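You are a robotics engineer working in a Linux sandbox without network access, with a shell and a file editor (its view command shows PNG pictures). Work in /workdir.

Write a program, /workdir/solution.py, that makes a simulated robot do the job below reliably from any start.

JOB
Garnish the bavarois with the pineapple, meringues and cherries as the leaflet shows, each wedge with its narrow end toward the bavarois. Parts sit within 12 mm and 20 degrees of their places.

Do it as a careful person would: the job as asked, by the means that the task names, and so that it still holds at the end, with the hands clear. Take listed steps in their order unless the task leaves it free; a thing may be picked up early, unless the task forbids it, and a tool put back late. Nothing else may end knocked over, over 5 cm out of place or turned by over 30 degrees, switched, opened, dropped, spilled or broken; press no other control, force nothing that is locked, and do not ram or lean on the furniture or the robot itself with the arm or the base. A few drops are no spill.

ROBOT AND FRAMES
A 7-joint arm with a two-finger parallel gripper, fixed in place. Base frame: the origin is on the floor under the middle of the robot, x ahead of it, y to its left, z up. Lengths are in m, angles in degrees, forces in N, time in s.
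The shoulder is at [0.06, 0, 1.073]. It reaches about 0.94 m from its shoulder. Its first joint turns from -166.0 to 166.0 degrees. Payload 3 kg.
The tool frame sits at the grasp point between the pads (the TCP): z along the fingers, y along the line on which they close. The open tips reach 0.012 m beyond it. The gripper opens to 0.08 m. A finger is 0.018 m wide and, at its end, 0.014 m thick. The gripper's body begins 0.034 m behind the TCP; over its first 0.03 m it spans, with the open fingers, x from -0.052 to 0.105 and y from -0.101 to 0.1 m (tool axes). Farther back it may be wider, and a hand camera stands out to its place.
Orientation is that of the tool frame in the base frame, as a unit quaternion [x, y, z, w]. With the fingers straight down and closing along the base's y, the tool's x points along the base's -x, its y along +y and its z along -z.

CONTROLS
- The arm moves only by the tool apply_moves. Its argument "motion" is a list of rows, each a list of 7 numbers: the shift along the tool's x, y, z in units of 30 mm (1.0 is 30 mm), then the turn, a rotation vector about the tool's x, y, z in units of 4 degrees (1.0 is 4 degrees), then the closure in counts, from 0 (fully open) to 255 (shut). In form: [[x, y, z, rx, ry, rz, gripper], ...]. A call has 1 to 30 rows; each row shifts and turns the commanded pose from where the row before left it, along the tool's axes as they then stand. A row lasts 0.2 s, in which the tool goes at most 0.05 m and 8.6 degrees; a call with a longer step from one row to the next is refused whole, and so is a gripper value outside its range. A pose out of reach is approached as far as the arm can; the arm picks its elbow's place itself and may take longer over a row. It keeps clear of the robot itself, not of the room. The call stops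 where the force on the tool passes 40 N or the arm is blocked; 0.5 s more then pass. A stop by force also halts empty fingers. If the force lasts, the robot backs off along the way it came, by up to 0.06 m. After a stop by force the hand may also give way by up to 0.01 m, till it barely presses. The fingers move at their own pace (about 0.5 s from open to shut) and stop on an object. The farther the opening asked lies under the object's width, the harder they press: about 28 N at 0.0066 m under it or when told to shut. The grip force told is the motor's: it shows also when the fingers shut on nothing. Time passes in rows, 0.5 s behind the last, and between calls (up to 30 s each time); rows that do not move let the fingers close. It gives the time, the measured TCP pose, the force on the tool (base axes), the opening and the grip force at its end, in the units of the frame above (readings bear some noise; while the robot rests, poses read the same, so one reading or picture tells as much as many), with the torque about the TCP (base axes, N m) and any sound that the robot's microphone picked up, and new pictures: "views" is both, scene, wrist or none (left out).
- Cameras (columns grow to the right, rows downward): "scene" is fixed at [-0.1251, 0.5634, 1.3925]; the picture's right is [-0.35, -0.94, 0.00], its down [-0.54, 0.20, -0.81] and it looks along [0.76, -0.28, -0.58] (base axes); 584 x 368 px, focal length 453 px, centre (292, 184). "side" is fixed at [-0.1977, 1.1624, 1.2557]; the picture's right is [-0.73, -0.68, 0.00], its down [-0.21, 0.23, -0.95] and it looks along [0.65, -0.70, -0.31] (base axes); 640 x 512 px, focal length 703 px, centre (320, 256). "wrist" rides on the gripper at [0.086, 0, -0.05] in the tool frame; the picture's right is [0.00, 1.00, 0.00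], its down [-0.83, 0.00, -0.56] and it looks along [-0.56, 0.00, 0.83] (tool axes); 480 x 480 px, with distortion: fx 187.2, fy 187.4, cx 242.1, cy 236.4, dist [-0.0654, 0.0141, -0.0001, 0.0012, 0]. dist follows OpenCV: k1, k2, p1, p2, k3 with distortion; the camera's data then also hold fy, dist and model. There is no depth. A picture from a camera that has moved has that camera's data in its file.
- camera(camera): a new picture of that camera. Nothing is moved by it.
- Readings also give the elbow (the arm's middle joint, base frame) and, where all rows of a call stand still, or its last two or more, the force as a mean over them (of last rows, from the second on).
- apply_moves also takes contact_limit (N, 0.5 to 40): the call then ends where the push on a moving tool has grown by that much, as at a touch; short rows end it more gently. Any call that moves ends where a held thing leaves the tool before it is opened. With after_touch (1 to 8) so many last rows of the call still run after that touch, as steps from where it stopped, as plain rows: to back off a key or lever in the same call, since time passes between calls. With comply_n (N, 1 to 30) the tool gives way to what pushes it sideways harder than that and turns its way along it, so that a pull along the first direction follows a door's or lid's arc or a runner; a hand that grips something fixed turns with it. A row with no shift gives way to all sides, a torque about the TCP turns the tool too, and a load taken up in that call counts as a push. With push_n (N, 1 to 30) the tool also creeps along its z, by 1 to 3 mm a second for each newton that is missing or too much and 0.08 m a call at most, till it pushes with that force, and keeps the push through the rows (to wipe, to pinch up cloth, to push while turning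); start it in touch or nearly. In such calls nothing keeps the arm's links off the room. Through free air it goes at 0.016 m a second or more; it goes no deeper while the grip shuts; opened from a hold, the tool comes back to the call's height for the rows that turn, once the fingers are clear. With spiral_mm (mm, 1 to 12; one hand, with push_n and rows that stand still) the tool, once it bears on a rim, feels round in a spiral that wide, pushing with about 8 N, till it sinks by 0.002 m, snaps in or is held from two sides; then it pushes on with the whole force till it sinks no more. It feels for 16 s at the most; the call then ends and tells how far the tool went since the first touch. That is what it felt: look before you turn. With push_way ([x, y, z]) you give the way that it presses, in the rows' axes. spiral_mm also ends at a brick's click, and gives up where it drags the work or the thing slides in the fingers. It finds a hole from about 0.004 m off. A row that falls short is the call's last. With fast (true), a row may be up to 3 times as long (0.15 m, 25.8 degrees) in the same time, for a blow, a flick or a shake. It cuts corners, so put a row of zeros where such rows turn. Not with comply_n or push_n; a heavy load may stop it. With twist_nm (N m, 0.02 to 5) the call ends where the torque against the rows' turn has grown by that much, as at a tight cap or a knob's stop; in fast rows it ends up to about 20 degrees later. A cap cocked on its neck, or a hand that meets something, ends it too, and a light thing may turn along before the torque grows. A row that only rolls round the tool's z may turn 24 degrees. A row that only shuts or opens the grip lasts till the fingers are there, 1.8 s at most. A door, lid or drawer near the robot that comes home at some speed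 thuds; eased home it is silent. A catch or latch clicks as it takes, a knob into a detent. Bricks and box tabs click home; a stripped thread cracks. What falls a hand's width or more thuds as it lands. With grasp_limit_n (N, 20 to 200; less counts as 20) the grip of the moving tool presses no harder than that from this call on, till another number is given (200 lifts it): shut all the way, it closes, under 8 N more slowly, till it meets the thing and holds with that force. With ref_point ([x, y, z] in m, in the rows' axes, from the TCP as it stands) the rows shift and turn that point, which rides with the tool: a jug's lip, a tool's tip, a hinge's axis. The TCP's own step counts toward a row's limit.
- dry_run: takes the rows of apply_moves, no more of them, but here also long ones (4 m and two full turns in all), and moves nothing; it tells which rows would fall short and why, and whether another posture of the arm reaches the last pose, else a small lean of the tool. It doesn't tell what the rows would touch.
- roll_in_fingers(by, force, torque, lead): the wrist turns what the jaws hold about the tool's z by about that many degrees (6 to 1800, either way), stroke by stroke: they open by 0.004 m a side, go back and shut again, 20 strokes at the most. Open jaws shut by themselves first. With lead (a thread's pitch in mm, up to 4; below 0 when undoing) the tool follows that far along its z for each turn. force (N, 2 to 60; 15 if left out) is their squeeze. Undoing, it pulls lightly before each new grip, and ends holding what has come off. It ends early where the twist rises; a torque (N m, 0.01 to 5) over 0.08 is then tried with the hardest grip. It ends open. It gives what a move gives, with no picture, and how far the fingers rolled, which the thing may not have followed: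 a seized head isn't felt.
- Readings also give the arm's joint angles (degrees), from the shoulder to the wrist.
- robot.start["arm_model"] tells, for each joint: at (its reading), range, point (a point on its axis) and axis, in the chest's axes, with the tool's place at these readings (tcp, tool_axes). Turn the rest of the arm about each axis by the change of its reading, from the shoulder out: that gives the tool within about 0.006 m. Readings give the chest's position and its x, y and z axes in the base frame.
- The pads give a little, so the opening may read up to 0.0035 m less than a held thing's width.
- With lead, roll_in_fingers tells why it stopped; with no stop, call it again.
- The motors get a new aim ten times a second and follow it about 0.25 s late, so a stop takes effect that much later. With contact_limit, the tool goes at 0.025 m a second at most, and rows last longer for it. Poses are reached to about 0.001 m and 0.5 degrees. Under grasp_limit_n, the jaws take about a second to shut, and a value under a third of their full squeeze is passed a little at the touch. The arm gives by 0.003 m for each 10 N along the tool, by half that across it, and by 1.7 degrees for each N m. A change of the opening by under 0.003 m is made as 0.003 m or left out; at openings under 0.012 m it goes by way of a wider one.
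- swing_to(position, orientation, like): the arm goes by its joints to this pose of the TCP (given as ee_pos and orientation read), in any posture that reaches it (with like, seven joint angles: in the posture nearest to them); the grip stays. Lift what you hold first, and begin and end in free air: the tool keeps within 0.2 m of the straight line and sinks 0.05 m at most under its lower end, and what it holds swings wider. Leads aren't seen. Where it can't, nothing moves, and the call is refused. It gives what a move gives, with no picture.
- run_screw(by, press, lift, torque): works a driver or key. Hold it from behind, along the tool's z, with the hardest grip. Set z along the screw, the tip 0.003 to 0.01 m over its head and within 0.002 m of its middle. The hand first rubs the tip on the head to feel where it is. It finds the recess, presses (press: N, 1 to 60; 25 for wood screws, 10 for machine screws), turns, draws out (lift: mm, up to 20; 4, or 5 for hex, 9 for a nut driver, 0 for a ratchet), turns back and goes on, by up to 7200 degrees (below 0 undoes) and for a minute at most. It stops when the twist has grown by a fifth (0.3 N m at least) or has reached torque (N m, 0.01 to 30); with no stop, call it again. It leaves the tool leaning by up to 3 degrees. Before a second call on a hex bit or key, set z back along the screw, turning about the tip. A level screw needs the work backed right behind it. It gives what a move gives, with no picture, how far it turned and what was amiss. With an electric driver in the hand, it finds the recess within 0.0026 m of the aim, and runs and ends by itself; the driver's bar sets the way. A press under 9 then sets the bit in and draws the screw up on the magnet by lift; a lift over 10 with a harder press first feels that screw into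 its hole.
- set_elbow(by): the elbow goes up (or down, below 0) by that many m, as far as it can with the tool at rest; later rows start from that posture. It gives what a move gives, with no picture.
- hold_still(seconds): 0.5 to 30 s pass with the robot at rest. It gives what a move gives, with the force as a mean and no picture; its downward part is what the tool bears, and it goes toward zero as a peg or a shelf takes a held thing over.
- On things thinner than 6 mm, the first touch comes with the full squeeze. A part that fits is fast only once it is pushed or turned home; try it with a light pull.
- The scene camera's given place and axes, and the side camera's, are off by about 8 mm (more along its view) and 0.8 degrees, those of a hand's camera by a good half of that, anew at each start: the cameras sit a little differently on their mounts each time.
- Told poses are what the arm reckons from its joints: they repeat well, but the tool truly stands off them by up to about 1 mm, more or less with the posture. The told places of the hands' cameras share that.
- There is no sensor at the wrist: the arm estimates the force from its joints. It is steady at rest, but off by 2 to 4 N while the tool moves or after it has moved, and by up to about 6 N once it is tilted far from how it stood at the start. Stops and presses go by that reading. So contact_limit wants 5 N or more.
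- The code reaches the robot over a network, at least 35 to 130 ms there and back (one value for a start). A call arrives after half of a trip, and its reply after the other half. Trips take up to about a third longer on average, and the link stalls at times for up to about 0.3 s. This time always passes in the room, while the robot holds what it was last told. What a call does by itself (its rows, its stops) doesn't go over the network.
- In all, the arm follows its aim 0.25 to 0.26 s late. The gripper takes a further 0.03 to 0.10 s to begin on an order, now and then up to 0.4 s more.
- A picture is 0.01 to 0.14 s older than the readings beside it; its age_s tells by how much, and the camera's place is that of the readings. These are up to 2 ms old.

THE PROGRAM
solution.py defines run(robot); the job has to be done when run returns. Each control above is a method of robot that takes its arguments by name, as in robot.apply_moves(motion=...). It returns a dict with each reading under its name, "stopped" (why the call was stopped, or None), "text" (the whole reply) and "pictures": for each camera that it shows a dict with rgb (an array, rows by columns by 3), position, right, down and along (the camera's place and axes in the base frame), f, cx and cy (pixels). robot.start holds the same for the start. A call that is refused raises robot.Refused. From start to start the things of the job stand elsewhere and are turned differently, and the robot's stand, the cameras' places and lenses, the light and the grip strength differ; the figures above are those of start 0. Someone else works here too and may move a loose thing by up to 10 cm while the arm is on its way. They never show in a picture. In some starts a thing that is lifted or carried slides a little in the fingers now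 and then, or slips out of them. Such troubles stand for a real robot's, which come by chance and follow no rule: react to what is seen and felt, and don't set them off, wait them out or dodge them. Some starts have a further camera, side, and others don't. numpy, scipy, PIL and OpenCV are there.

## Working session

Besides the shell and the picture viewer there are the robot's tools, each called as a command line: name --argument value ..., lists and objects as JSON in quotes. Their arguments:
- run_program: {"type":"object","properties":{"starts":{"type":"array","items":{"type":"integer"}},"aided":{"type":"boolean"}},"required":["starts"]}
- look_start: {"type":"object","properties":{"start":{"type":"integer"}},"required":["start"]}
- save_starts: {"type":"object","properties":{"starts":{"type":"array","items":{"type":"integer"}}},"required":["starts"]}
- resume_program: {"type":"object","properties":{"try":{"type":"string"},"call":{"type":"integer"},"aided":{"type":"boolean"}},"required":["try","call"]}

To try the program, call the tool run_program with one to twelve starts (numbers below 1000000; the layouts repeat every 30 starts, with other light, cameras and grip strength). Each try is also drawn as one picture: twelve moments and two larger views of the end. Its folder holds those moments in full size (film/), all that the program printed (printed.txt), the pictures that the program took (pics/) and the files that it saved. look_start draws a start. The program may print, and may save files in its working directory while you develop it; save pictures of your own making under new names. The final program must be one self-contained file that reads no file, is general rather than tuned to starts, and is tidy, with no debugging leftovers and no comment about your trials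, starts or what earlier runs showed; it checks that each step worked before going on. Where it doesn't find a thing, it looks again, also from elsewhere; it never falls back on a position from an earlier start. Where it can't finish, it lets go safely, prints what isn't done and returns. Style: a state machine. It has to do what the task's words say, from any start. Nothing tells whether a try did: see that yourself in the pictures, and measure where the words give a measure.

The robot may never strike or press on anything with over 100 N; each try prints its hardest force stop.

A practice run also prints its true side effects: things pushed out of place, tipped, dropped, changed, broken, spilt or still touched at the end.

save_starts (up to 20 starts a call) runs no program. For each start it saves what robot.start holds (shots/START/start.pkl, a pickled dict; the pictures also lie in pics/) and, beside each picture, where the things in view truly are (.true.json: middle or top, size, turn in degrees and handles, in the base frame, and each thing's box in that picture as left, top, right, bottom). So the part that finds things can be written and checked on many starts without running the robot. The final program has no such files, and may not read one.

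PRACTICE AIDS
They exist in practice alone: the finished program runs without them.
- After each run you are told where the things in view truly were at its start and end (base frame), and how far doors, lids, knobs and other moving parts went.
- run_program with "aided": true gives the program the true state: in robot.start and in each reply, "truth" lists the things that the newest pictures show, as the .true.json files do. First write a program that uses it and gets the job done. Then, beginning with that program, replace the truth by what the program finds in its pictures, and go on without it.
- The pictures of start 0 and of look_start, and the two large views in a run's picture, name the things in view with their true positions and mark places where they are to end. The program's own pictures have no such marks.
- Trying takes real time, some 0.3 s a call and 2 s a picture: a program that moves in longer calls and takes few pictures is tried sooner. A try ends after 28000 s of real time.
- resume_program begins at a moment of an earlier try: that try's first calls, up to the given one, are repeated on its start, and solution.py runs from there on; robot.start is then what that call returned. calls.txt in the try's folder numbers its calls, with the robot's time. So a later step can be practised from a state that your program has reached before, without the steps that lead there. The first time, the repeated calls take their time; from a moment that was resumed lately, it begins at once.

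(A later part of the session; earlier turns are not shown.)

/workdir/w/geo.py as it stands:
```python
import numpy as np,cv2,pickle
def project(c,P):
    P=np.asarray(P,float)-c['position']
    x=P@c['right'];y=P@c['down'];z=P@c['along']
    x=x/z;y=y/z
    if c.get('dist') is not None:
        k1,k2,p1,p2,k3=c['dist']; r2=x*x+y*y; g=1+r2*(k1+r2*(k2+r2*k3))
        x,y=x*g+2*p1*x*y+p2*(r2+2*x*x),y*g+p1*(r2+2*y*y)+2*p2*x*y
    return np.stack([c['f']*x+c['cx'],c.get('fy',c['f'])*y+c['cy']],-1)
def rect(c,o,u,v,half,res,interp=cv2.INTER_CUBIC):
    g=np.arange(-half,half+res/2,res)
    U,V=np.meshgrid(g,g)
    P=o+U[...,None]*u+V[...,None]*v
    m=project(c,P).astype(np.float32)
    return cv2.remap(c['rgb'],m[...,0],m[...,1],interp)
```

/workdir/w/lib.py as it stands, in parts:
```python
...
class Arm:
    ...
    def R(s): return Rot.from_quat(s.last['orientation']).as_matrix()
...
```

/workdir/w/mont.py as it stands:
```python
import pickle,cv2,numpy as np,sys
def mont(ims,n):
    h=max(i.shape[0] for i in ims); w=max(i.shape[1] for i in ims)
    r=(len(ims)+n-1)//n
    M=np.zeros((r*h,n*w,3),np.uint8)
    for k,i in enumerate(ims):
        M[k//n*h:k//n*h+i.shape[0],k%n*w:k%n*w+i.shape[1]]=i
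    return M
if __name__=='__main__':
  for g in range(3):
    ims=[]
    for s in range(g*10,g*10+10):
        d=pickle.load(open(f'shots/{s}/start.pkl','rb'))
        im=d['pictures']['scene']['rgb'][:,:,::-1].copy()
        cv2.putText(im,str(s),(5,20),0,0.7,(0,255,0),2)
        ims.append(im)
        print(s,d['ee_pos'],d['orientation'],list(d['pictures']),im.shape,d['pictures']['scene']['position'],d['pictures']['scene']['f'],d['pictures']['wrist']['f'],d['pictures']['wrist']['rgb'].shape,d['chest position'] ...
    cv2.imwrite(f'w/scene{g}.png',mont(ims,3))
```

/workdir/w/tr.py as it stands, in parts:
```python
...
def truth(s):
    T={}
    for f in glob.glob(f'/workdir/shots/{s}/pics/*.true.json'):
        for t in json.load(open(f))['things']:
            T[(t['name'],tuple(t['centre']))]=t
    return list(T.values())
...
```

View /workdir/w/a.png

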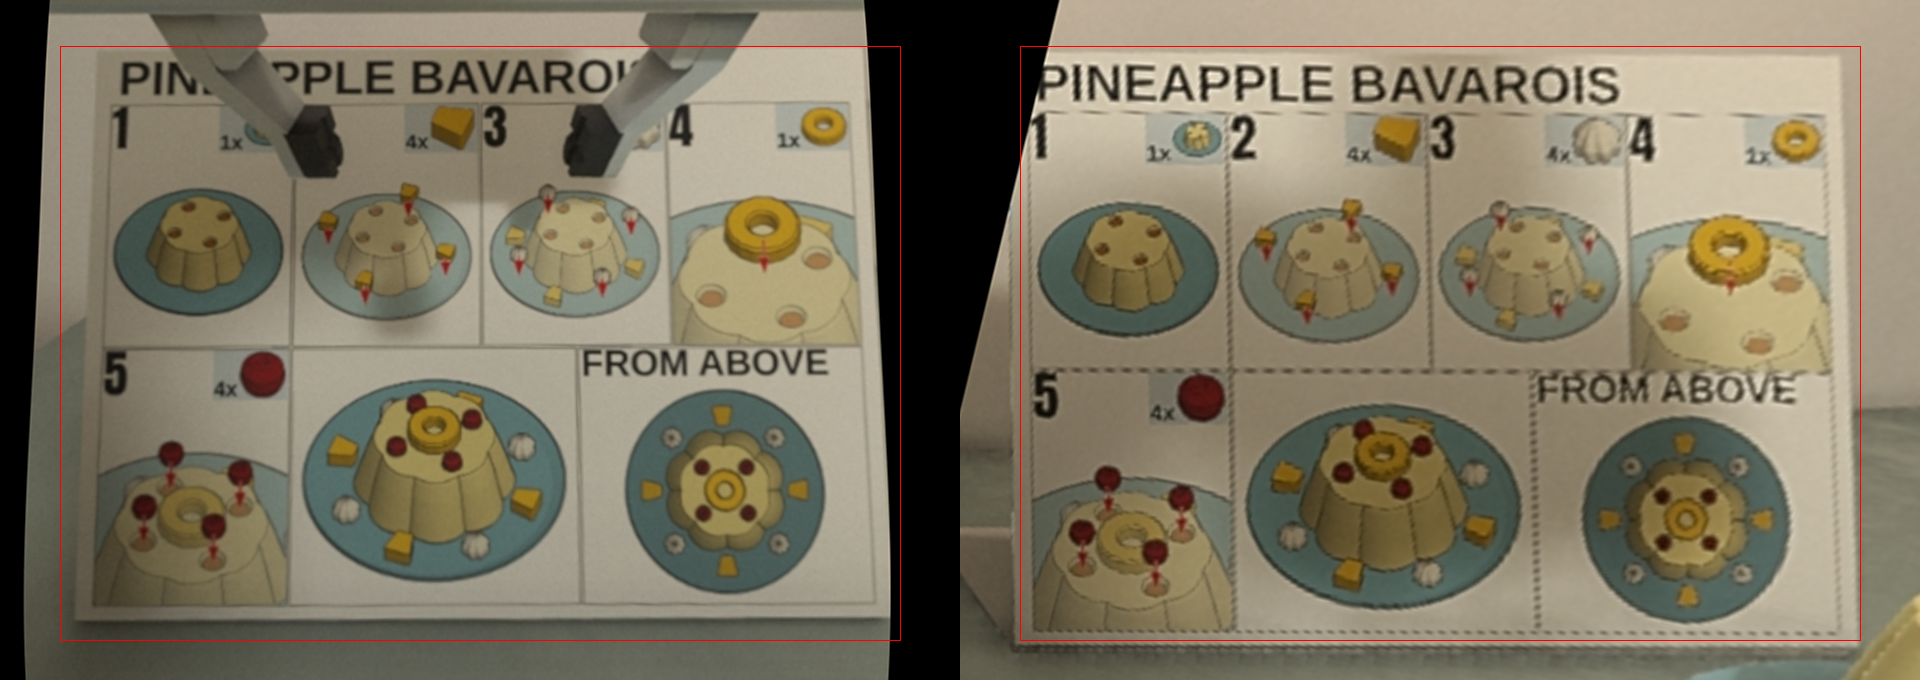

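```bash
cd /workdir; cat > w/stat.py <<'E'
import sys; sys.path.insert(0,'w')
from geo import *; from tr import truth
def logs(c):
    im=np.log(cv2.GaussianBlur(c['rgb'],(0,0),0.7).astype(np.float32)+4)
    return im[...,0]-im[...,1], im[...,2]-im[...,1]
def sample(c,img,P,fill=np.nan):
    m=project(c,P).astype(np.float32); z=(P-c['position'])@c['along']
    d=P-c['position']; bad=z<0.45*np.linalg.norm(d,axis=-1)
    m[bad]=-100
    return cv2.remap(img,m[...,0],m[...,1],cv2.INTER_LINEAR,borderMode=cv2.BORDER_CONSTANT,borderValue=fill)
def ring(r0,r1,res):
    n=int(r1/res)+1; g=np.arange(-n,n+1)*res; r=np.hypot(*np.meshgrid(g,g)); k=((r>=r0)&(r<=r1)).astype(np.float32); return k/k.sum()
def find_plate(c):
    a,b=logs(c); res=0.005
    X,Y=np.meshgrid(np.arange(-1,1,res),np.arange(-1,1,res))
    teal=np.clip(b-a,-0.3,0.15); yel=np.clip(-b,0.15,0.42)
    t=sample(c,teal,np.dstack([X,Y,0*X+0.755]),-0.2); y=sample(c,yel,np.dstack([X,Y,0*X+0.818]),0.15)
    f=lambda im,r0,r1:cv2.filter2D(im,-1,ring(r0,r1,res))
    s1=f(t,0.105,0.13)-f(t,0.135,0.16); s2=f(y,0,0.058)-0.15
    s=np.clip(s1,0,None)*s2
    i=np.unravel_index(s.argmax(),s.shape)
    return np.array([X[i],Y[i]]),s[i],s1[i],s2[i]
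DISCS=[(-0.1535,0.19,0.045,0.0335),(-0.026,0.071,0.0685,0.051),(0.1255,0.0645,0.0515,0.0515)]
def model():
    P=[];W=[]
    t=np.linspace(0,2*np.pi,24,endpoint=False)
    for u,v,a,b in DISCS:
        for k,w in((0.88,1),(1.15,-0.6),(0.4,-0.4)):
            P+=list(np.c_[u+k*a*np.cos(t),v+k*b*np.sin(t)]);W+=[w]*24
    return np.array(P),np.array(W)
def fit_leaf(cs,plate):
    M,W=model(); lean=np.radians(28)
    teal=[]
    for c in cs:
        a,b=logs(c); teal.append(np.clip(b-a,-0.4,0.1))
    az=np.degrees(np.arctan2(plate[1],plate[0]-.06))
    def score(x,y,yaw):
        a=np.radians(yaw)[:,None]
        back=M[:,1]*np.sin(lean)
        P=np.stack([x[:,None]+M[:,0]*np.cos(a)-back*np.sin(a),y[:,None]+M[:,0]*np.sin(a)+back*np.cos(a),0*a+0.7415+M[:,1]*np.cos(lean)],-1)
        return sum(sample(c,t,P,-0.2)@W for c,t in zip(cs,teal))/72
    best=[]
    for yaw in np.arange(az-90-70,az-90+70,4):
        X,Y=np.meshgrid(np.arange(-.45,.45,.008)+plate[0],np.arange(-.45,.45,.008)+plate[1])
        s=score(X.ravel(),Y.ravel(),0*X.ravel()+yaw); i=s.argmax(); best.append((s[i],X.ravel()[i],Y.ravel()[i],yaw))
    s,x,y,yaw=max(best)
    X,Y,A=[v.ravel() for v in np.meshgrid(x+np.arange(-.012,.0121,.002),y+np.arange(-.012,.0121,.002),yaw+np.arange(-5,5.1,1))]
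    s=score(X,Y,A); i=s.argmax(); return s[i],X[i],Y[i],A[i]
out={}
for s in range(30):
    d=pickle.load(open(f'shots/{s}/start.pkl','rb')); T=truth(s)
    b=[t for t in T if t['name']=='bavarois']
    r={n:find_plate(c) for n,c in d['pictures'].items()}
    p=np.array(b[0]['centre'][:2]) if b else max(r.values(),key=lambda v:v[1])[0]
    ring_=[t for t in T if t['name']=='pineapple ring'][0]; m=np.mean([t['centre'][:2] for t in T if t['name']=='meringue'],0)
    v=m-ring_['centre'][:2]; yaw=b[0]['yaw'] if b else round(np.degrees(np.arctan2(v[1],v[0]))/45)*45
    sc,x,y,a=fit_leaf([d['pictures']['scene'],d['pictures']['side']],p)
    c_,s_=np.cos(np.radians(yaw)),np.sin(np.radians(yaw)); rel=np.array([[c_,s_],[-s_,c_]])@(np.array([x,y])-p)
    ar=np.radians(a-yaw); dist=-rel[0]*np.sin(ar)+rel[1]*np.cos(ar); corner=rel+0.21*np.array([np.cos(ar),np.sin(ar)])
    md=sorted(np.hypot(t['centre'][0]-.06,t['centre'][1]) for t in T if t['name']=='meringue')
    print(s,p.round(3),yaw,' '.join('%s %3.0f %.3f'%(n[:2],1000*np.linalg.norm(v[0]-p),v[1]) for n,v in r.items()),'| leaf %.2f'%sc,rel.round(3),round(a-yaw),'d %.3f'%dist,corner.round(3),np.round(md,3))
    out[s]=dict(plate=p,yaw=yaw,leaf=(x,y,a),things=T)
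pickle.dump(out,open('w/layouts.pkl','wb'))
E
mv w/stat.py w/lay.py; time python3 w/lay.py
```

```text
0 [0.624 0.249] -45.0 sc  18 0.041 wr  13 0.041 si   6 0.030 | leaf 0.56 [-0.164  0.249] -20 d 0.177 [0.033 0.176] [0.756 0.798 0.826 0.864]
1 [0.315 0.568] 0.0 sc  12 0.052 wr   5 0.057 si  15 0.040 | leaf 0.34 [-0.28   0.184] -7 d 0.148 [-0.072  0.158] [0.744 0.786 0.816 0.854]
2 [0.5  0.23] -45 sc   0 0.055 wr  32 0.014 si  18 0.029 | leaf 0.42 [-0.177  0.205] -10 d 0.170 [0.03  0.167] [0.639 0.688 0.699 0.744]
3 [0.365 0.468] 0.0 sc  13 0.044 wr   2 0.054 si   8 0.044 | leaf 0.26 [-0.258  0.204] -8 d 0.166 [-0.05   0.174] [0.728 0.755 0.811 0.836]
4 [0.3   0.555] 0 sc   0 0.042 wr 1056 0.003 si  45 0.022 | leaf 0.30 [-0.194  0.166] -8 d 0.136 [0.014 0.135] [0.746 0.786 0.819 0.855]
5 [0.315 0.518] 0.0 sc  24 0.060 wr   3 0.056 si  18 0.036 | leaf 0.28 [-0.17   0.228] -19 d 0.159 [0.028 0.159] [0.723 0.77  0.786 0.83 ]
6 [ 0.618 -0.265] -90.0 sc  15 0.046 wr   5 0.044 si   6 0.035 | leaf 0.23 [-0.144  0.234] 19 d 0.268 [0.055 0.301] [0.743 0.79  0.807 0.85 ]
7 [0.265 0.568] 0.0 sc   9 0.060 wr 107 0.005 si  12 0.037 | leaf 0.54 [-0.274  0.262] -18 d 0.165 [-0.074  0.198] [0.737 0.787 0.794 0.841]
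8 [0.554 0.179] -45.0 sc  14 0.047 wr   1 0.042 si  15 0.034 | leaf 0.50 [-0.11  0.17] -5 d 0.159 [0.099 0.151] [0.656 0.705 0.718 0.762]
9 [0.64 0.26] -45 sc   0 0.058 wr  25 0.042 si  27 0.039 | leaf 0.47 [-0.137  0.202] 0 d 0.203 [0.073 0.203] [0.737 0.786 0.798 0.843]
10 [0.315 0.568] 0.0 sc  27 0.042 wr   9 0.040 si   3 0.044 | leaf 0.28 [-0.11   0.198] -3 d 0.192 [0.1   0.186] [0.735 0.782 0.799 0.843]
11 [0.554 0.25 ] -45.0 sc  12 0.025 wr   6 0.045 si   1 0.024 | leaf 0.30 [-0.153  0.218] -5 d 0.203 [0.056 0.199] [0.677 0.726 0.74  0.784]
12 [0.35  0.515] 0 sc   0 0.049 wr 909 0.003 si   7 0.036 | leaf 0.30 [-0.164  0.21 ] -8 d 0.184 [0.044 0.179] [0.753 0.787 0.831 0.862]
13 [0.315 0.468] 0.0 sc  20 0.045 wr   9 0.033 si  10 0.051 | leaf 0.30 [-0.142  0.228] 3 d 0.236 [0.068 0.241] [0.672 0.722 0.731 0.777]
14 [0.415 0.468] 0.0 sc  32 0.028 wr   8 0.030 si  10 0.023 | leaf 0.24 [-0.318  0.216] -11 d 0.150 [-0.112  0.175] [0.759 0.797 0.833 0.868]
15 [0.624 0.32 ] -45.0 sc   5 0.036 wr   1 0.034 si   6 0.019 | leaf 0.30 [-0.247  0.219] -2 d 0.209 [-0.038  0.21 ] [0.765 0.815 0.822 0.869]
16 [0.624 0.32 ] -45.0 sc  11 0.032 wr   5 0.039 si   8 0.043 | leaf 0.42 [-0.262  0.239] -10 d 0.188 [-0.055  0.201] [0.776 0.813 0.833 0.869]
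17 [0.325 0.515] 0 sc   0 0.054 wr 661 0.003 si  71 0.032 | leaf 0.29 [-0.204  0.21 ] -9 d 0.175 [0.003 0.176] [0.735 0.78  0.802 0.843]
18 [0.58 0.23] -45 sc   0 0.048 wr  30 0.024 si  18 0.020 | leaf 0.31 [-0.15   0.178] -5 d 0.164 [0.059 0.159] [0.727 0.751 0.811 0.833]
19 [0.315 0.518] 0.0 sc  20 0.031 wr   5 0.038 si   7 0.037 | leaf 0.33 [-0.188  0.244] -14 d 0.190 [0.016 0.192] [0.701 0.744 0.77  0.809]
20 [0.365 0.568] 0.0 sc  12 0.044 wr   9 0.047 si  10 0.042 | leaf 0.28 [-0.274  0.254] 8 d 0.289 [-0.066  0.282] [0.782 0.83  0.844 0.889]
21 [0.315 0.568] 0.0 sc  14 0.038 wr   8 0.045 si  15 0.031 | leaf 0.43 [-0.178  0.232] 2 d 0.238 [0.032 0.239] [0.758 0.8   0.827 0.866]
22 [0.315 0.568] 0.0 sc   6 0.038 wr  14 0.048 si  15 0.034 | leaf 0.42 [-0.174  0.178] -6 d 0.158 [0.035 0.155] [0.738 0.788 0.796 0.843]
23 [0.589 0.214] -45.0 sc  13 0.035 wr   1 0.045 si  18 0.038 | leaf 0.28 [-0.206  0.257] 15 d 0.302 [-0.004  0.312] [0.708 0.748 0.779 0.816]
24 [0.589 0.214] -45.0 sc 552 0.005 wr   6 0.033 si   1 0.025 | leaf 0.43 [-0.24   0.252] 15 d 0.305 [-0.038  0.306] [0.719 0.761 0.788 0.827]
25 [ 0.468 -0.265] -90.0 sc   6 0.019 wr   2 0.038 si  27 0.028 | leaf 0.52 [-0.13   0.196] -11 d 0.168 [0.076 0.156] [0.66  0.701 0.732 0.769]
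26 [0.315 0.518] 0.0 sc  28 0.047 wr   8 0.060 si  53 0.030 | leaf 0.30 [-0.328  0.216] -1 d 0.209 [-0.118  0.212] [0.738 0.775 0.812 0.846]
27 [0.315 0.568] 0.0 sc  16 0.042 wr   9 0.022 si  13 0.033 | leaf 0.46 [-0.112  0.166] 1 d 0.168 [0.098 0.169] [0.746 0.795 0.808 0.853]
28 [ 0.47  -0.265] -90 sc   0 0.048 wr  16 0.024 si  10 0.033 | leaf 0.32 [-0.214  0.196] 0 d 0.196 [-0.004  0.196] [0.67  0.698 0.752 0.778]
29 [0.585 0.21 ] -45 sc   0 0.042 wr   5 0.035 si   7 0.031 | leaf 0.44 [-0.259  0.197] 2 d 0.205 [-0.049  0.203] [0.721 0.767 0.788 0.829]
real	7m27.890s
user	9m29.713s
sys	1m36.080s
```

```bash
cd /workdir; cat > w/shape.py <<'E'
import sys; sys.path.insert(0,'w')
from geo import *
from scipy.spatial.transform import Rotation as Rot
from mont import mont
for s in range(0,30,3):
    d=pickle.load(open(f'shots/{s}/start.pkl','rb')); c=d['pictures']['wrist']; R=Rot.from_quat(d['orientation']).as_matrix()
    print(s,(R.T@(c['position']-d['ee_pos'])).round(4),(R.T@c['along']).round(3),(R.T@c['right']).round(3),c['cx'],c['cy'],c['dist'])
L=pickle.load(open('runs/004_start25/log.pkl','rb'))
ims=[]
r=L[11]; c=r['pictures']['wrist']
for t in r['truth']:
    if 'pine' in t['name']:
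        p=np.array(t['centre']); a=np.radians(t['yaw']); u=np.array([np.cos(a),np.sin(a),0]); v=np.array([np.sin(a),-np.cos(a),0])
        p[2]=t['foot_top_z'][1]
        ims.append(rect(c,p,u,v,0.035,0.0002)[:,:,::-1])
cv2.imwrite('w/a.png',mont(ims,5))
E
python3 w/shape.py
```

```text
0 [ 0.0867  0.0001 -0.0502] [-0.562  0.001  0.828] [ 0.002  1.    -0.001] 242.1 236.4 [-0.0654  0.0141 -0.0001  0.0012  0.    ]
3 [ 0.0867 -0.0008 -0.0501] [-0.563 -0.001  0.827] [-0.     1.     0.002] 242.1 236.4 [-0.0654  0.0141 -0.0001  0.0012  0.    ]
6 [ 0.0868 -0.0005 -0.0501] [-0.563 -0.001  0.826] [-0.001  1.     0.   ] 242.1 236.4 [-0.0654  0.0141 -0.0001  0.0012  0.    ]
9 [ 0.0859 -0.0007 -0.0504] [-0.562  0.     0.827] [0.001 1.    0.001] 242.1 236.4 [-0.0654  0.0141 -0.0001  0.0012  0.    ]
12 [ 0.0855  0.0004 -0.0502] [-0.563  0.     0.827] [ 0.  1. -0.] 242.1 236.4 [-0.0654  0.0141 -0.0001  0.0012  0.    ]
15 [ 0.0857 -0.0005 -0.0502] [-0.562  0.     0.827] [-0.     1.    -0.001] 242.1 236.4 [-0.0654  0.0141 -0.0001  0.0012  0.    ]
18 [ 0.0854 -0.0004 -0.0505] [-0.561  0.     0.828] [-0.  1. -0.] 242.1 236.4 [-0.0654  0.0141 -0.0001  0.0012  0.    ]
21 [ 0.0867 -0.0006 -0.0502] [-0.561 -0.     0.828] [-0.001  1.    -0.   ] 242.1 236.4 [-0.0654  0.0141 -0.0001  0.0012  0.    ]
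24 [ 0.0867  0.0004 -0.0502] [-0.562 -0.     0.827] [0.001 1.    0.001] 242.1 236.4 [-0.0654  0.0141 -0.0001  0.0012  0.    ]
27 [ 0.0861 -0.0004 -0.0503] [-0.563 -0.001  0.827] [-0.     1.     0.001] 242.1 236.4 [-0.0654  0.0141 -0.0001  0.0012  0.    ]
```

View /workdir/w/a.png

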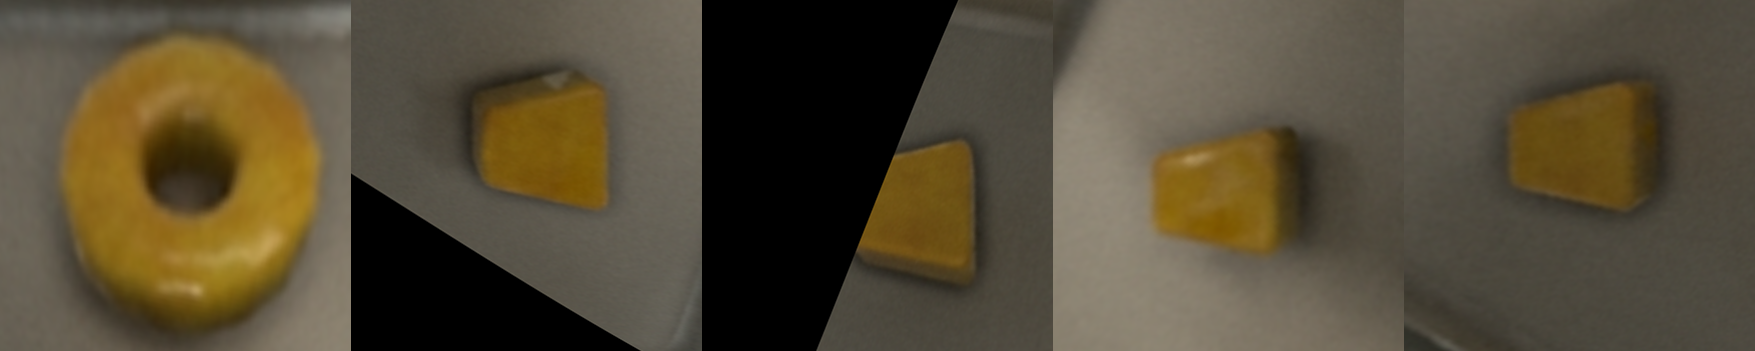

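```bash
cd /workdir; mkdir -p src; cat > src/a_head.py <<'E'
"""Garnish the pineapple bavarois as its leaflet shows.

The leaflet's steps: four wedges on the plate between the hollows, narrow end
inward; four meringues on the plate in line with the hollows; the ring on the
middle of the top; a cherry in each hollow.

Lengths are in m and angles in degrees, in the base frame unless noted.
"""

from dataclasses import dataclass, field, replace

import cv2
import numpy as np
from scipy.optimize import least_squares, linear_sum_assignment
from scipy.spatial.transform import Rotation

# --------------------------------------------------------------------------
# The things of the job
# --------------------------------------------------------------------------

TABLE_Z = 0.740
TRAY_Z, TRAY_RIM_Z = 0.744, 0.752
TRAY_HALF = np.array([0.100, 0.125])
PLATE_Z, PLATE_RADIUS = 0.755, 0.132
TOP_Z, TOP_RADIUS, FOOT_RADIUS = 0.818, 0.061, 0.081
GARNISH_RADIUS = 0.098          # wedges and meringues, from the plate's middle
HOLLOW_RADIUS = 0.042           # hollows, from the plate's middle
HOLLOW_DEPTH = 0.004
LEAFLET_WIDTH, LEAFLET_LENGTH, LEAFLET_LEAN = 0.420, 0.297, 28.0

UP = np.array([0.0, 0.0, 1.0])


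def unit(angle):
    """The level unit vector(s) that point toward the given angle(s)."""
    a = np.radians(angle)
    return np.stack([np.cos(a), np.sin(a), np.zeros_like(a)], axis=-1)


def bearing(vector):
    return np.degrees(np.arctan2(vector[..., 1], vector[..., 0]))


def wrap(angle, low=-180.0):
    return (angle - low) % 360.0 + low


def level_distance(a, b):
    return np.hypot(a[..., 0] - b[..., 0], a[..., 1] - b[..., 1])


def at_height(point, z):
    return np.array([point[0], point[1], z])


def revolved(profile):
    """Points on a body of revolution, from (radius, height) pairs."""
    circle = unit(np.arange(0.0, 360.0, 10.0))
    return np.vstack([r * circle + z * UP for r, z in profile])


@dataclass(frozen=True, eq=False)
class Kind:
    """A kind of garnish. Its frame has the origin in the middle of its foot."""
    name: str
    count: int
    height: float
    radius: float       # of an upright cylinder that holds it
    width: float        # between the pads
    hull: np.ndarray    # points whose convex hull is its shape


WEDGE = Kind("wedge", 4, 0.016, 0.018, 0.024, np.array(     # x: toward the wide end
    [(x, side * y, z) for x, y in ((-0.013, 0.008), (0.013, 0.0135))
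     for side in (-1, 1) for z in (0.0, 0.016)]))
MERINGUE = Kind("meringue", 4, 0.027, 0.014, 0.028, revolved(
    [(0.012, 0.0), (0.014, 0.005), (0.0125, 0.011), (0.007, 0.02), (0.001, 0.027)]))
RING = Kind("ring", 1, 0.015, 0.027, 0.054, revolved(
    [(0.024, 0.0), (0.0265, 0.003), (0.0265, 0.012), (0.024, 0.015)]))
CHERRY = Kind("cherry", 4, 0.018, 0.010, 0.020, revolved(
    [(0.010 * np.cos(a), 0.009 + 0.0095 * np.sin(a)) for a in np.radians(np.arange(-70, 71, 20))]))
STEPS = (WEDGE, MERINGUE, RING, CHERRY)


@dataclass(eq=False)
class Part:
    """A garnish, or a place for one."""
    kind: Kind
    pos: np.ndarray
    yaw: float = 0.0


@dataclass(eq=False)
class Site:
    """Where a larger thing stands, and how it is turned."""
    pos: np.ndarray
    yaw: float = 0.0

    def local(self, points):
        offset = points - self.pos
        return offset @ unit(self.yaw), offset @ unit(self.yaw + 90.0)


@dataclass
class World:
    plate: Site = None      # yaw: toward one of the hollows
    leaflet: Site = None    # the middle of its lower edge; yaw: along that edge, to the right
    trays: list = field(default_factory=list)
    parts: list = field(default_factory=list)

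    def places(self, kind):
        """Where the leaflet shows the parts of this kind."""
        middle = at_height(self.plate.pos, 0.0)
        if kind is RING:
            return [Part(kind, middle + TOP_Z * UP)]
        radius, z, turn = {WEDGE: (GARNISH_RADIUS, PLATE_Z, 45.0),
                           MERINGUE: (GARNISH_RADIUS, PLATE_Z, 0.0),
                           CHERRY: (HOLLOW_RADIUS, TOP_Z - HOLLOW_DEPTH, 0.0)}[kind]
        angles = self.plate.yaw + turn + 90.0 * np.arange(4)
        return [Part(kind, middle + radius * unit(a) + z * UP, a) for a in angles]


E
cat > src/b_plan.py <<'E'
# --------------------------------------------------------------------------
# The arm and the hand: reach and clearance
# --------------------------------------------------------------------------

SHOULDER = np.array([0.06, 0.0, 1.073])
UPPER_ARM, FOREARM, FOREARM_SKEW = 0.3266, 0.3928, 12.1
WRIST_OFFSET, HAND_LENGTH = 0.088, 0.207
MAX_OPENING = 0.08
TIP_LENGTH, TIP_HALF_WIDTH = 0.012, 0.009
TIP_GAP = 0.002         # between the fingertips and what a part stands on
JAW_PLAY = 0.007        # between each open pad and the part
HOVER = 0.05            # height of the last look over a grasp


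@dataclass(frozen=True, eq=False)
class Pose:
    """A tool pose whose fingers close along a level line.

    heading: where the camera's side of the hand faces.
    lean: how far the fingers point toward that side, which lifts the camera.
    """
    pos: np.ndarray
    heading: float
    lean: float = 0.0

    @property
    def axes(self):
        ahead, lean = unit(self.heading), np.radians(self.lean)
        x = np.cos(lean) * ahead + np.sin(lean) * UP
        z = np.sin(lean) * ahead - np.cos(lean) * UP
        return np.column_stack([x, unit(self.heading - 90.0), z])

    @property
    def turn(self):
        """The heading counted from the way back to the shoulder, as the last joint winds."""
        return wrap(self.heading - bearing(SHOULDER - self.pos), -135.0)

    def raised(self, by):
        return replace(self, pos=self.pos + by * UP)

    def at(self, z):
        return replace(self, pos=at_height(self.pos, z))


def facing_back(pos, turn=0.0, lean=0.0):
    return Pose(pos, bearing(SHOULDER - pos) + turn, lean)


def interpolate(a, b, step, turn_step):
    """Poses from a (left out) to b, on an arc round the shoulder."""
    def polar(pose):
        offset = pose.pos - SHOULDER
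        return np.array([np.hypot(*offset[:2]), bearing(offset), pose.pos[2], pose.turn, pose.lean])

    start, change = polar(a), polar(b) - polar(a)
    arc = np.radians(change[1]) * max(start[0], start[0] + change[0])
    length = np.linalg.norm([change[0], arc, change[2]])
    angle = np.hypot(change[1] + change[3], change[4])
    count = int(np.ceil(max(length / step, angle / turn_step, 1.0)))
    poses = []
    for share in np.arange(1, count + 1) / count:
        radius, azimuth, z, turn, lean = start + share * change
        poses.append(Pose(at_height(SHOULDER + radius * unit(azimuth), z), azimuth + 180.0 + turn, lean))
    return poses


def penalty(margin, scale):
    """A cost that fades as the margin grows and is infinite where there is none."""
    return np.exp(-margin / scale) if margin >= 0 else np.inf


def posture_cost(pose):
    """How near the pose comes to the arm's limits, with the elbow up."""
    x, y, z = pose.axes.T
    flange = pose.pos - HAND_LENGTH * z - SHOULDER
    back = (flange @ z) * z - flange
    back /= np.linalg.norm(back)
    wrist = flange + WRIST_OFFSET * back
    span = np.linalg.norm(wrist)
    stretch = UPPER_ARM + FOREARM - 0.002 - span
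    if stretch < 0 or span < 0.21:
        return np.inf
    at_wrist = np.arccos((FOREARM ** 2 + span ** 2 - UPPER_ARM ** 2) / (2 * FOREARM * span))
    bend = np.degrees(np.arctan2(-wrist @ back, wrist @ z) - at_wrist) - FOREARM_SKEW
    roll = wrap(np.degrees(np.arctan2(y @ back, x @ back)), -135.0)
    return (penalty(stretch, 0.008) + penalty(bend + 25.0, 8.0)
            + penalty(min(roll + 112.0, 204.0 - roll), 8.0))


def box_points(xs, ys, zs):
    return np.stack(np.meshgrid(xs, ys, zs), axis=-1).reshape(-1, 3)


def finger_points(opening):
    """Points on both fingers, in tool axes."""
    finger = np.vstack([
        box_points([-TIP_HALF_WIDTH, 0.0, TIP_HALF_WIDTH], opening / 2 + np.linspace(0, thick, 3), [z])
        for z, thick in ((TIP_LENGTH, 0.014), (0.003, 0.015), (-0.008, 0.019), (-0.02, 0.024), (-0.032, 0.027))])
    return np.vstack([finger, finger * [1, -1, 1]])


BODY_POINTS = np.vstack(       # the gripper's body, the camera and the wrist, in tool axes
    [box_points([-half, 0.0, half], np.linspace(-0.102, 0.102, 15), [z])
     for half, z in ((0.021, -0.034), (0.025, -0.05), (0.028, -0.07), (0.032, -0.1))]
    + [box_points([x], [-0.017, 0.0, 0.017], [z])
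       for x, z in ((0.072, -0.055), (0.097, -0.039), (0.112, -0.064), (0.05, -0.085))]
    + [revolved([(0.05, -0.11), (0.085, -0.14), (0.06, -0.2), (0.06, -0.27)])[::3]])


def cylinder_distance(points, middle, radius, top):
    out, above = level_distance(points, middle) - radius, points[:, 2] - top
    return np.hypot(np.maximum(out, 0), np.maximum(above, 0)) + np.minimum(np.maximum(out, above), 0)


def bavarois_distance(points, plate):
    share = np.clip((points[:, 2] - PLATE_Z) / (TOP_Z - PLATE_Z), 0.0, 1.0)
    return cylinder_distance(points, plate.pos, FOOT_RADIUS + share * (TOP_RADIUS - FOOT_RADIUS), TOP_Z)


def leaflet_distance(points, leaflet):
    along, behind = leaflet.local(points)
    height, lean = points[:, 2] - TABLE_Z, np.radians(LEAFLET_LEAN)
    gaps = np.stack([height * np.sin(lean) - behind * np.cos(lean),
                     np.abs(along) - LEAFLET_WIDTH / 2,
                     height - LEAFLET_LENGTH * np.cos(lean)])
    return np.linalg.norm(np.maximum(gaps, 0), axis=0) + np.minimum(gaps.max(axis=0), 0)


def rim_distance(points, tray):
    x, y = tray.local(points)
    edge = np.maximum(np.abs(x) - TRAY_HALF[0], np.abs(y) - TRAY_HALF[1])
    return np.maximum(np.abs(edge + 0.003) - 0.004, points[:, 2] - TRAY_RIM_Z)


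def clearance_cost(world, pose, opening, handled=None):
    """How near the hand comes to anything but the part that it handles."""
    fingers = pose.pos + finger_points(opening) @ pose.axes.T
    body = pose.pos + BODY_POINTS @ pose.axes.T
    hand = np.vstack([fingers, body])
    cost = penalty(bavarois_distance(body, world.plate).min() - 0.005, 0.004)
    cost += penalty(body[:, 2].min() - PLATE_Z - 0.01, 0.004)
    if fingers[:, 2].min() < TOP_Z:
        cost += penalty(bavarois_distance(fingers, world.plate).min() - 0.002, 0.003)
    if world.leaflet:
        cost += penalty(leaflet_distance(hand, world.leaflet).min() - 0.01, 0.008)
    for tray in world.trays:
        cost += penalty(rim_distance(fingers, tray).min() - 0.001, 0.002)
    for part in world.parts:
        if part is not handled and level_distance(part.pos, pose.pos) < 0.16:
            top = part.pos[2] + part.kind.height
            cost += penalty(cylinder_distance(hand, part.pos, part.kind.radius, top).min() - 0.001, 0.003)
    return cost


# --------------------------------------------------------------------------
# Choosing grasps and routes
# --------------------------------------------------------------------------

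LEANS = (0.0, 5.0, 10.0, 15.0, 20.0, 25.0, 30.0, 35.0, 40.0, 45.0, 50.0)


def open_width(kind):
    return min(kind.width + 2 * JAW_PLAY, MAX_OPENING)


def grasp_pose(part, heading, lean):
    """The pose with the pads on the part's middle and the tips just off its support."""
    a = np.radians(lean)
    height = TIP_LENGTH * np.cos(a) + TIP_HALF_WIDTH * abs(np.sin(a)) + TIP_GAP
    return Pose(part.pos + height * UP - 0.004 * np.sin(a) * unit(heading), heading, lean)


def grasp_cost(world, pose, kind, handled):
    cost = posture_cost(pose)
    if np.isfinite(cost):
        cost += clearance_cost(world, pose, open_width(kind), handled)
        cost += 0.004 * pose.lean + 0.0003 * abs(pose.turn - 20.0)
    return cost


def grasp_options(world, site, handled):
    """The best pose at a part or a place, as (cost, pose), for each way to hold the part.

    A way to hold is the lean and, for a wedge, the end that the camera faces.
    """
    options = {}
    for lean in LEANS:
        if site.kind is WEDGE:
            headings = {(lean, end): [site.yaw + end] for end in (0.0, 180.0)}
        else:
            headings = {(lean, 0.0): bearing(site.pos - SHOULDER) + np.arange(0.0, 360.0, 7.5)}
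        for way, choices in headings.items():
            poses = [grasp_pose(site, heading, lean) for heading in choices]
            best = min(((grasp_cost(world, p, site.kind, handled), p) for p in poses), key=lambda o: o[0])
            if np.isfinite(best[0]):
                options[way] = best
    return options


@dataclass(eq=False)
class Transfer:
    part: Part
    place: Part
    pick: Pose
    put: Pose
    cost: float


def best_transfer(part, place, picks, puts):
    transfers = [Transfer(part, place, picks[way][1], puts[way][1], picks[way][0] + puts[way][0])
                 for way in picks if way in puts]
    return min(transfers, key=lambda t: t.cost, default=None)


def route(world, start, goal, opening, handled=None):
    """Up, across and down: the lowest such way from start to goal that keeps clear."""
    lowest = max(start.pos[2], goal.pos[2])
    best, best_cost = None, np.inf
    for z in lowest + np.arange(0.0, 0.25, 0.02):
        ends = start.at(z), goal.at(z)
        costs = [clearance_cost(world, pose.raised(-0.008), opening, handled) + 0.1 * posture_cost(pose)
                 for pose in interpolate(*ends, 0.015, 6.0)]
        cost = max(costs) + 2.0 * (z - lowest)
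        if cost < best_cost:
            best, best_cost = [*ends, goal], cost
        if best_cost < 2.0 * (z - lowest):
            break
    return best


E
cat > src/dev_aided.py <<'E'
import pickle
NAMES={'pineapple wedge':WEDGE,'meringue':MERINGUE,'pineapple ring':RING,'cocktail cherry':CHERRY}
LEAF=LEAFDATA
class Arm:
    def __init__(s,robot):
        s.robot=robot; s.reading=robot.start; s.closure=0; s.log=[('start',robot.start)]
    @property
    def pos(s): return np.array(s.reading['ee_pos'])
    @property
    def axes(s): return Rotation.from_quat(s.reading['orientation']).as_matrix()
    @property
    def pose(s):
        x,y,z=s.axes.T; h=bearing(y)+90
        return Pose(s.pos,h,np.degrees(np.arctan2(z@unit(h),-z[2])))
    def rows(s,way,step):
        rows=[];pos,axes,pose=s.pos,s.axes,s.pose
        for goal in way:
            for p in interpolate(pose,goal,step,7.0):
                rows.append([*map(float,axes.T@(p.pos-pos)/0.03),*map(float,Rotation.from_matrix(axes.T@p.axes).as_rotvec(degrees=True)/4),s.closure])
                pos,axes=p.pos,p.axes
            pose=goal
        return rows
    def move(s,way,tag,step=0.035,look=False,**kw):
        rows=s.rows(way,step)+[[0,0,0,0,0,0,s.closure]]
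        s.send(rows,tag,look,**kw)
        e=(s.pos-way[-1].pos)*1000; ea=np.degrees(Rotation.from_matrix(s.axes.T@way[-1].axes).magnitude())
        if np.linalg.norm(e)>2 or ea>1 or s.reading['stopped']: print('  !',tag,e.round(1),round(ea,1),s.reading['joint angles'],s.reading['stopped'])
    def send(s,rows,tag,look=False,**kw):
        while rows:
            part,rows=rows[:30],rows[30:]
            if look and not rows: kw['views']='wrist'
            s.reading=s.robot.apply_moves(motion=part,grasp_limit_n=20,**kw)
            s.log.append((tag,s.reading))
            if s.reading['stopped']: break
    def grip(s,opening,tag,look=False):
        s.closure=int(round(255*(1-opening/0.08))); s.send([[0,0,0,0,0,0,s.closure]]*2,tag,look)
def run(robot):
    arm=Arm(robot); w=World()
    key=min(LEAF,key=lambda k:np.linalg.norm(np.array(k)-robot.start['ee_pos'])); L=LEAF[key]
    w.plate=Site(np.array([*L[0],0.]),L[1]+45); w.leaflet=Site(np.array([L[2],L[3],0.]),L[4])
    known={}
    def update():
        for t in arm.reading.get('truth',[]):
            if t['name']=='bavarois': w.plate=Site(np.array(t['centre']),t['yaw']+45)
    def truth_parts():
        r=robot.camera(camera='scene'); r2=robot.camera(camera='side')
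        T={tuple(t['centre']):t for t in r['truth']+r2['truth']+arm.reading['truth']}
        return [Part(NAMES[t['name']],at_height(t['centre'],t['foot_top_z'][0]),t['yaw']) for t in T.values() if t['name'] in NAMES]
    def nearest(kind,pos):
        c=[t for t in arm.reading['truth'] if NAMES.get(t['name']) is kind]
        return min(c,key=lambda t:np.linalg.norm(np.array(t['centre'])-pos),default=None)
    def inhand(kind,tag):
        t=nearest(kind,arm.pos)
        if t is None: print('   ',tag,'not seen'); return
        print('   ',tag,'rel',(arm.axes.T@(t['centre']-arm.pos)*1000).round(1),'yaw',round(wrap(t['yaw']-arm.pose.heading),1),'tilt',t['tilt'],'open',arm.reading['opening'],arm.reading['grasp_force'],'F',arm.reading['ft_force'],arm.reading['stopped'] or '',[l for l in arm.reading['text'].split('\n') if 'sound' in l or 'hear' in l])
    out=unit(bearing(w.plate.pos-SHOULDER)); C=at_height(w.plate.pos,0)
    over=facing_back(C-0.16*out+1.08*UP)
    arm.move([arm.pose.at(max(1.08,arm.pos[2])),over],'overview',look=True); update(); C=at_height(w.plate.pos,0)
    for turn,z in ((-80,0.90),(0,0.93),(90,0.88),(180,0.91)):
        p=facing_back(C+z*UP,turn)
        arm.move(route(w,arm.pose,p,0.08),'calib',look=True); update()
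    w.parts=truth_parts()
    for ks in ((WEDGE,RING),(MERINGUE,CHERRY)):
        m=np.mean([p.pos for p in w.parts if p.kind in ks],0)
        p=facing_back(at_height(m-0.04*unit(bearing(m-SHOULDER)),0.92))
        while not np.isfinite(posture_cost(p)): p=replace(p,pos=p.pos-0.01*unit(bearing(m-SHOULDER)))
        arm.move(route(w,arm.pose,p,0.08),'tray',look=True)
    spots=[(a.pos+b.pos)/2 for a in w.parts for b in w.parts if level_distance(a.pos,b.pos)<0.125]
    for kind in STEPS:
        done=[]
        for attempt in range(10):
            places=[p for i,p in enumerate(w.places(kind)) if not any(q.kind is kind and level_distance(q.pos,p.pos)<0.012 for q in w.parts)]
            parts=[q for q in w.parts if q.kind is kind and not any(level_distance(q.pos,p.pos)<0.012 for p in w.places(kind))]
            if not places or not parts: break
            picks=[grasp_options(w,p,p) for p in parts]; puts=[grasp_options(w,p,None) for p in places]
            T=[[best_transfer(a,b,pa,pb) for b,pb in zip(places,puts)] for a,pa in zip(parts,picks)]
            M=np.array([[t.cost if t else 50 for t in row] for row in T]); ri,ci=linear_sum_assignment(M)
            i,j=min(zip(ri,ci),key=lambda k:M[k]); t=T[i][j]
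            if t is None or t.cost>2.0:
                opts=[]
                for sp in spots:
                    if level_distance(sp,parts[i].pos)>0.15 or any(q is not parts[i] and level_distance(q.pos,sp)<0.04 for q in w.parts): continue
                    for yaw in ([0,90,180,270] if kind is WEDGE else [0]):
                        place=Part(kind,sp,parts[i].yaw+yaw); o=grasp_options(w,place,parts[i])
                        a=best_transfer(parts[i],place,picks[i],o); b=best_transfer(place,places[j],o,puts[j])
                        if a and b: opts.append((a.cost+b.cost,a))
                if not opts: print('NO PLAN',kind.name,[len(p) for p in picks]); break
                t=min(opts,key=lambda o:o[0])[1]; print('relay')
            print(kind.name,t.part.pos.round(3),'->',t.place.pos.round(3),'cost %.2f lean %d turn %d %d'%(t.cost,t.pick.lean,t.pick.turn,t.put.turn),'t',arm.reading['clock'])
            arm.closure=int(round(255*(1-open_width(kind)/0.08)))
            arm.move(route(w,arm.pose,t.pick.raised(HOVER),open_width(kind)),'hover',look=True)
            tr=nearest(kind,t.part.pos)
            if tr is None or level_distance(np.array(tr['centre']),t.part.pos)>0.003:
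                print('  moved',tr); w.parts=truth_parts(); continue
            arm.move([t.pick],'down',step=0.015,look=True)
            inhand(kind,'down')
            arm.grip(0,'close',look=True); inhand(kind,'close')
            hover=t.put.raised(0.025)
            arm.move([t.pick.raised(0.03)],'lift',step=0.015); inhand(kind,'lift')
            arm.move(route(w,arm.pose,hover,kind.width,t.part),'carry',look=True); inhand(kind,'carry')
            if arm.reading['opening']<0.008:
                arm.grip(0.08,'lost'); arm.move([arm.pose.at(0.92)],'up',look=True); w.parts=truth_parts(); continue
            arm.move([t.put.raised(0.001)],'put',step=0.01); inhand(kind,'put')
            arm.grip(open_width(kind),'release')
            arm.move([t.put.raised(HOVER)],'away',step=0.02,look=True)
            tr=nearest(kind,t.place.pos); e=np.array(tr['centre'])-t.place.pos
            print('    placed err',(e[:2]*1000).round(1),tr['foot_top_z'],'yaw',round(wrap(tr['yaw']-t.place.yaw),1),'tilt',tr['tilt'])
            t.part.pos=at_height(tr['centre'],tr['foot_top_z'][0]); t.part.yaw=tr['yaw']
        arm.closure=0
        arm.move(route(w,arm.pose,facing_back(C+0.95*UP-0.03*out),0.08),'check',look=True)
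    arm.move([over],'end',look=True)
    pickle.dump(arm.log,open('log.pkl','wb'))
E
cat > w/mkaided.py <<'E'
import pickle
L=pickle.load(open('w/layouts.pkl','rb')); D={}
for s,l in L.items():
    d=pickle.load(open(f'shots/{s}/start.pkl','rb'))
    D[tuple(d['ee_pos'])]=([round(float(x),3) for x in l['plate']],float(l['yaw']),*[round(float(x),3) for x in l['leaf']])
open('solution.py','w').write(open('src/a_head.py').read()+open('src/b_plan.py').read()+open('src/dev_aided.py').read().replace('LEAFDATA',repr(D)))
E
python3 w/mkaided.py; python3 -c "import solution"
```

```text
(no output)
```

run_program --starts '[25]' --aided true

```text
start 25: the program ran to its end; ended at 208 s after 89 calls; force stops 3, the hardest at 40 N; side effects: garnish meringue0 broken; garnish meringue1 broken; garnish meringue2 broken; garnish meringue3 broken; picture: runs/006_start25/film.png
truly, at the start (base frame, m): pineapple ring middle [0.531, 0.026, 0.751], turned -78.0 degrees; pineapple wedge middle [0.395, -0.05, 0.752], turned -58.0 degrees; meringue middle [0.554, -0.589, 0.757], turned -88.0 degrees; cocktail cherry middle [0.435, -0.592, 0.753], turned -88.0 degrees; pineapple wedge middle [0.375, 0.038, 0.752], turned 22.0 degrees; meringue middle [0.552, -0.499, 0.757], turned -88.0 degrees; cocktail cherry middle [0.433, -0.502, 0.753], turned -88.0 degrees; pineapple wedge middle [0.465, -0.035, 0.752], turned 127.0 degrees; meringue middle [0.492, -0.591, 0.757], turned -88.0 degrees; cocktail cherry middle [0.382, -0.594, 0.753], turned -88.0 degrees; pineapple wedge middle [0.446, 0.053, 0.752], turned -138.0 degrees; meringue middle [0.49, -0.501, 0.757], turned -88.0 degrees; cocktail cherry middle [0.38, -0.504, 0.753], turned -88.0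 degrees; bavarois middle [0.468, -0.265, 0.779], turned -90.0 degrees; baking tray middle [0.458, 0.01, 0.746], turned -78.0 degrees; leaflet middle [0.758, -0.155, 0.873], turned -100.0 degrees
truly, at the end (base frame, m): pineapple ring middle [0.467, -0.264, 0.825], turned -67.0 degrees; pineapple wedge middle [0.564, -0.265, 0.756], turned 0.0 degrees; meringue middle [0.537, -0.334, 0.761], turned 167.0 degrees; cocktail cherry middle [0.435, -0.592, 0.753], turned -88.0 degrees; pineapple wedge middle [0.468, -0.364, 0.756], turned -90.0 degrees; meringue middle [0.398, -0.196, 0.761], turned -103.0 degrees; cocktail cherry middle [0.433, -0.502, 0.753], turned -88.0 degrees; pineapple wedge middle [0.37, -0.265, 0.756], turned -180.0 degrees; meringue middle [0.399, -0.333, 0.761], turned -12.0 degrees; cocktail cherry middle [0.382, -0.594, 0.753], turned -88.0 degrees; pineapple wedge middle [0.467, -0.168, 0.756], turned 90.0 degrees; meringue middle [0.536, -0.195, 0.761], turned -17.0 degrees; cocktail cherry middle [0.38, -0.504, 0.753], turned -88.0 degrees; bavarois middle [0.468, -0.265, 0.779], turned -90.0 degrees; baking tray middle [0.458, 0.01, 0.746], turned -78.0 degrees
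.4 [-56.6, 19.1, 18.4, 153.5, -36.5, 9.9, 41.7] stopped in row 4: the force on the tool passed its limit at 40 N (the readings are from after the stop); the commanded pose is now the measured one
    put rel [ 0.1 -0.2  1. ] yaw 121.8 tilt 1 open 0.0161 18.5 F [-0.4, -0.5, 1.7] stopped in row 4: the force on the tool passed its limit at 40 N (the readings are from after the stop); the commanded pose is now the measured one []
    placed err [-0.7 -0.3] [0.748, 0.775] yaw 122.0 tilt 0
meringue [ 0.49  -0.501  0.744] -> [ 0.537 -0.196  0.755] cost 0.29 lean 20 turn 22 67 t 135.4
    down rel [0.4 0.3 4.1] yaw 118.7 tilt 0 open 0.0421 0.0 F [-1.5, -0.1, 2.2]  []
    close rel [0.8 0.2 3.1] yaw 117.7 tilt 0 open 0.0221 17.6 F [-1.5, -0.2, 2.2]  []
    lift rel [1.2 0.3 3.4] yaw 118.0 tilt 0 open 0.0179 17.6 F [0.1, 0.4, 0.1]  []
    carry rel [1.  0.9 3.1] yaw 117.7 tilt 0 open 0.0156 18.5 F [0.0, -0.6, 1.5]  []
    put rel [1.  0.9 3. ] yaw 117.6 tilt 0 open 0.0156 18.5 F [-1.3, -0.7, 0.6]  []
    placed err [-1.3  0.7] [0.748, 0.775] yaw -62.0 tilt 1
meringue [ 0.554 -0.589  0.744] -> [ 0.537 -0.334  0.755] cost 0.36 lean 15 turn 112 -7 t 152.8
    down rel [ 0.1 -0.1  3.7] yaw 29.5 tilt 0 open 0.0416 0.0 F [-0.6, -0.4, 1.8]  []
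    close rel [ 0.1 -0.2  2.7] yaw 29.4 tilt 0 open 0.0219 19.3 F [-0.4, -0.7, 1.3]  []
    lift rel [-0.4  0.1  2.7] yaw 29.4 tilt 1 open 0.0189 18.4 F [-1.1, -0.8, 0.3]  []
    carry rel [ 1.2 -0.1  3.6] yaw 29.5 tilt 1 open 0.0189 17.9 F [-0.2, 0.2, 1.1]  []
    put rel [ 0.2 -0.1  3.5] yaw 29.5 tilt 1 open 0.0189 18.0 F [-0.7, -0.2, 2.6]  []
    placed err [-0.3  0.3] [0.748, 0.775] yaw -148.0 tilt 1
ring [0.531 0.026 0.744] -> [ 0.468 -0.265  0.818] cost 0.01 lean 0 turn 22 22 t 174.0
  moved {'name': 'pineapple ring', 'centre': [0.47, 0.051, 0.752], 'size': [0.054, 0.051, 0.015], 'yaw': -77.0, 'tilt': 0, 'foot_top_z': [0.744, 0.759]}
ring [0.457 0.056 0.744] -> [ 0.468 -0.265  0.818] cost 0.30 lean 0 turn -30 22 t 178.2
    down rel [0.2 0.4 6.9] yaw 123.9 tilt 0 open 0.0697 0.0 F [-0.2, -0.5, 1.0]  []
    close rel [1.4 0.2 6.1] yaw 124.0 tilt 0 open 0.0499 19.3 F [0.0, 0.0, 1.3]  []
    lift rel [ 0.7 -0.5  6.9] yaw 124.0 tilt 1 open 0.0499 19.0 F [-1.4, 0.1, -0.2]  []
    carry rel [ 1.2 -0.3  6.2] yaw 123.4 tilt 0 open 0.0499 19.6 F [-1.2, 0.1, 2.0]  []
    put rel [1.3 0.7 6.7] yaw 123.4 tilt 0 open 0.0499 19.4 F [-0.4, -0.8, 2.1]  []
    placed err [-1.  1.] [0.818, 0.833] yaw -67.0 tilt 0
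NO PLAN cherry [11, 11, 11, 11]
```

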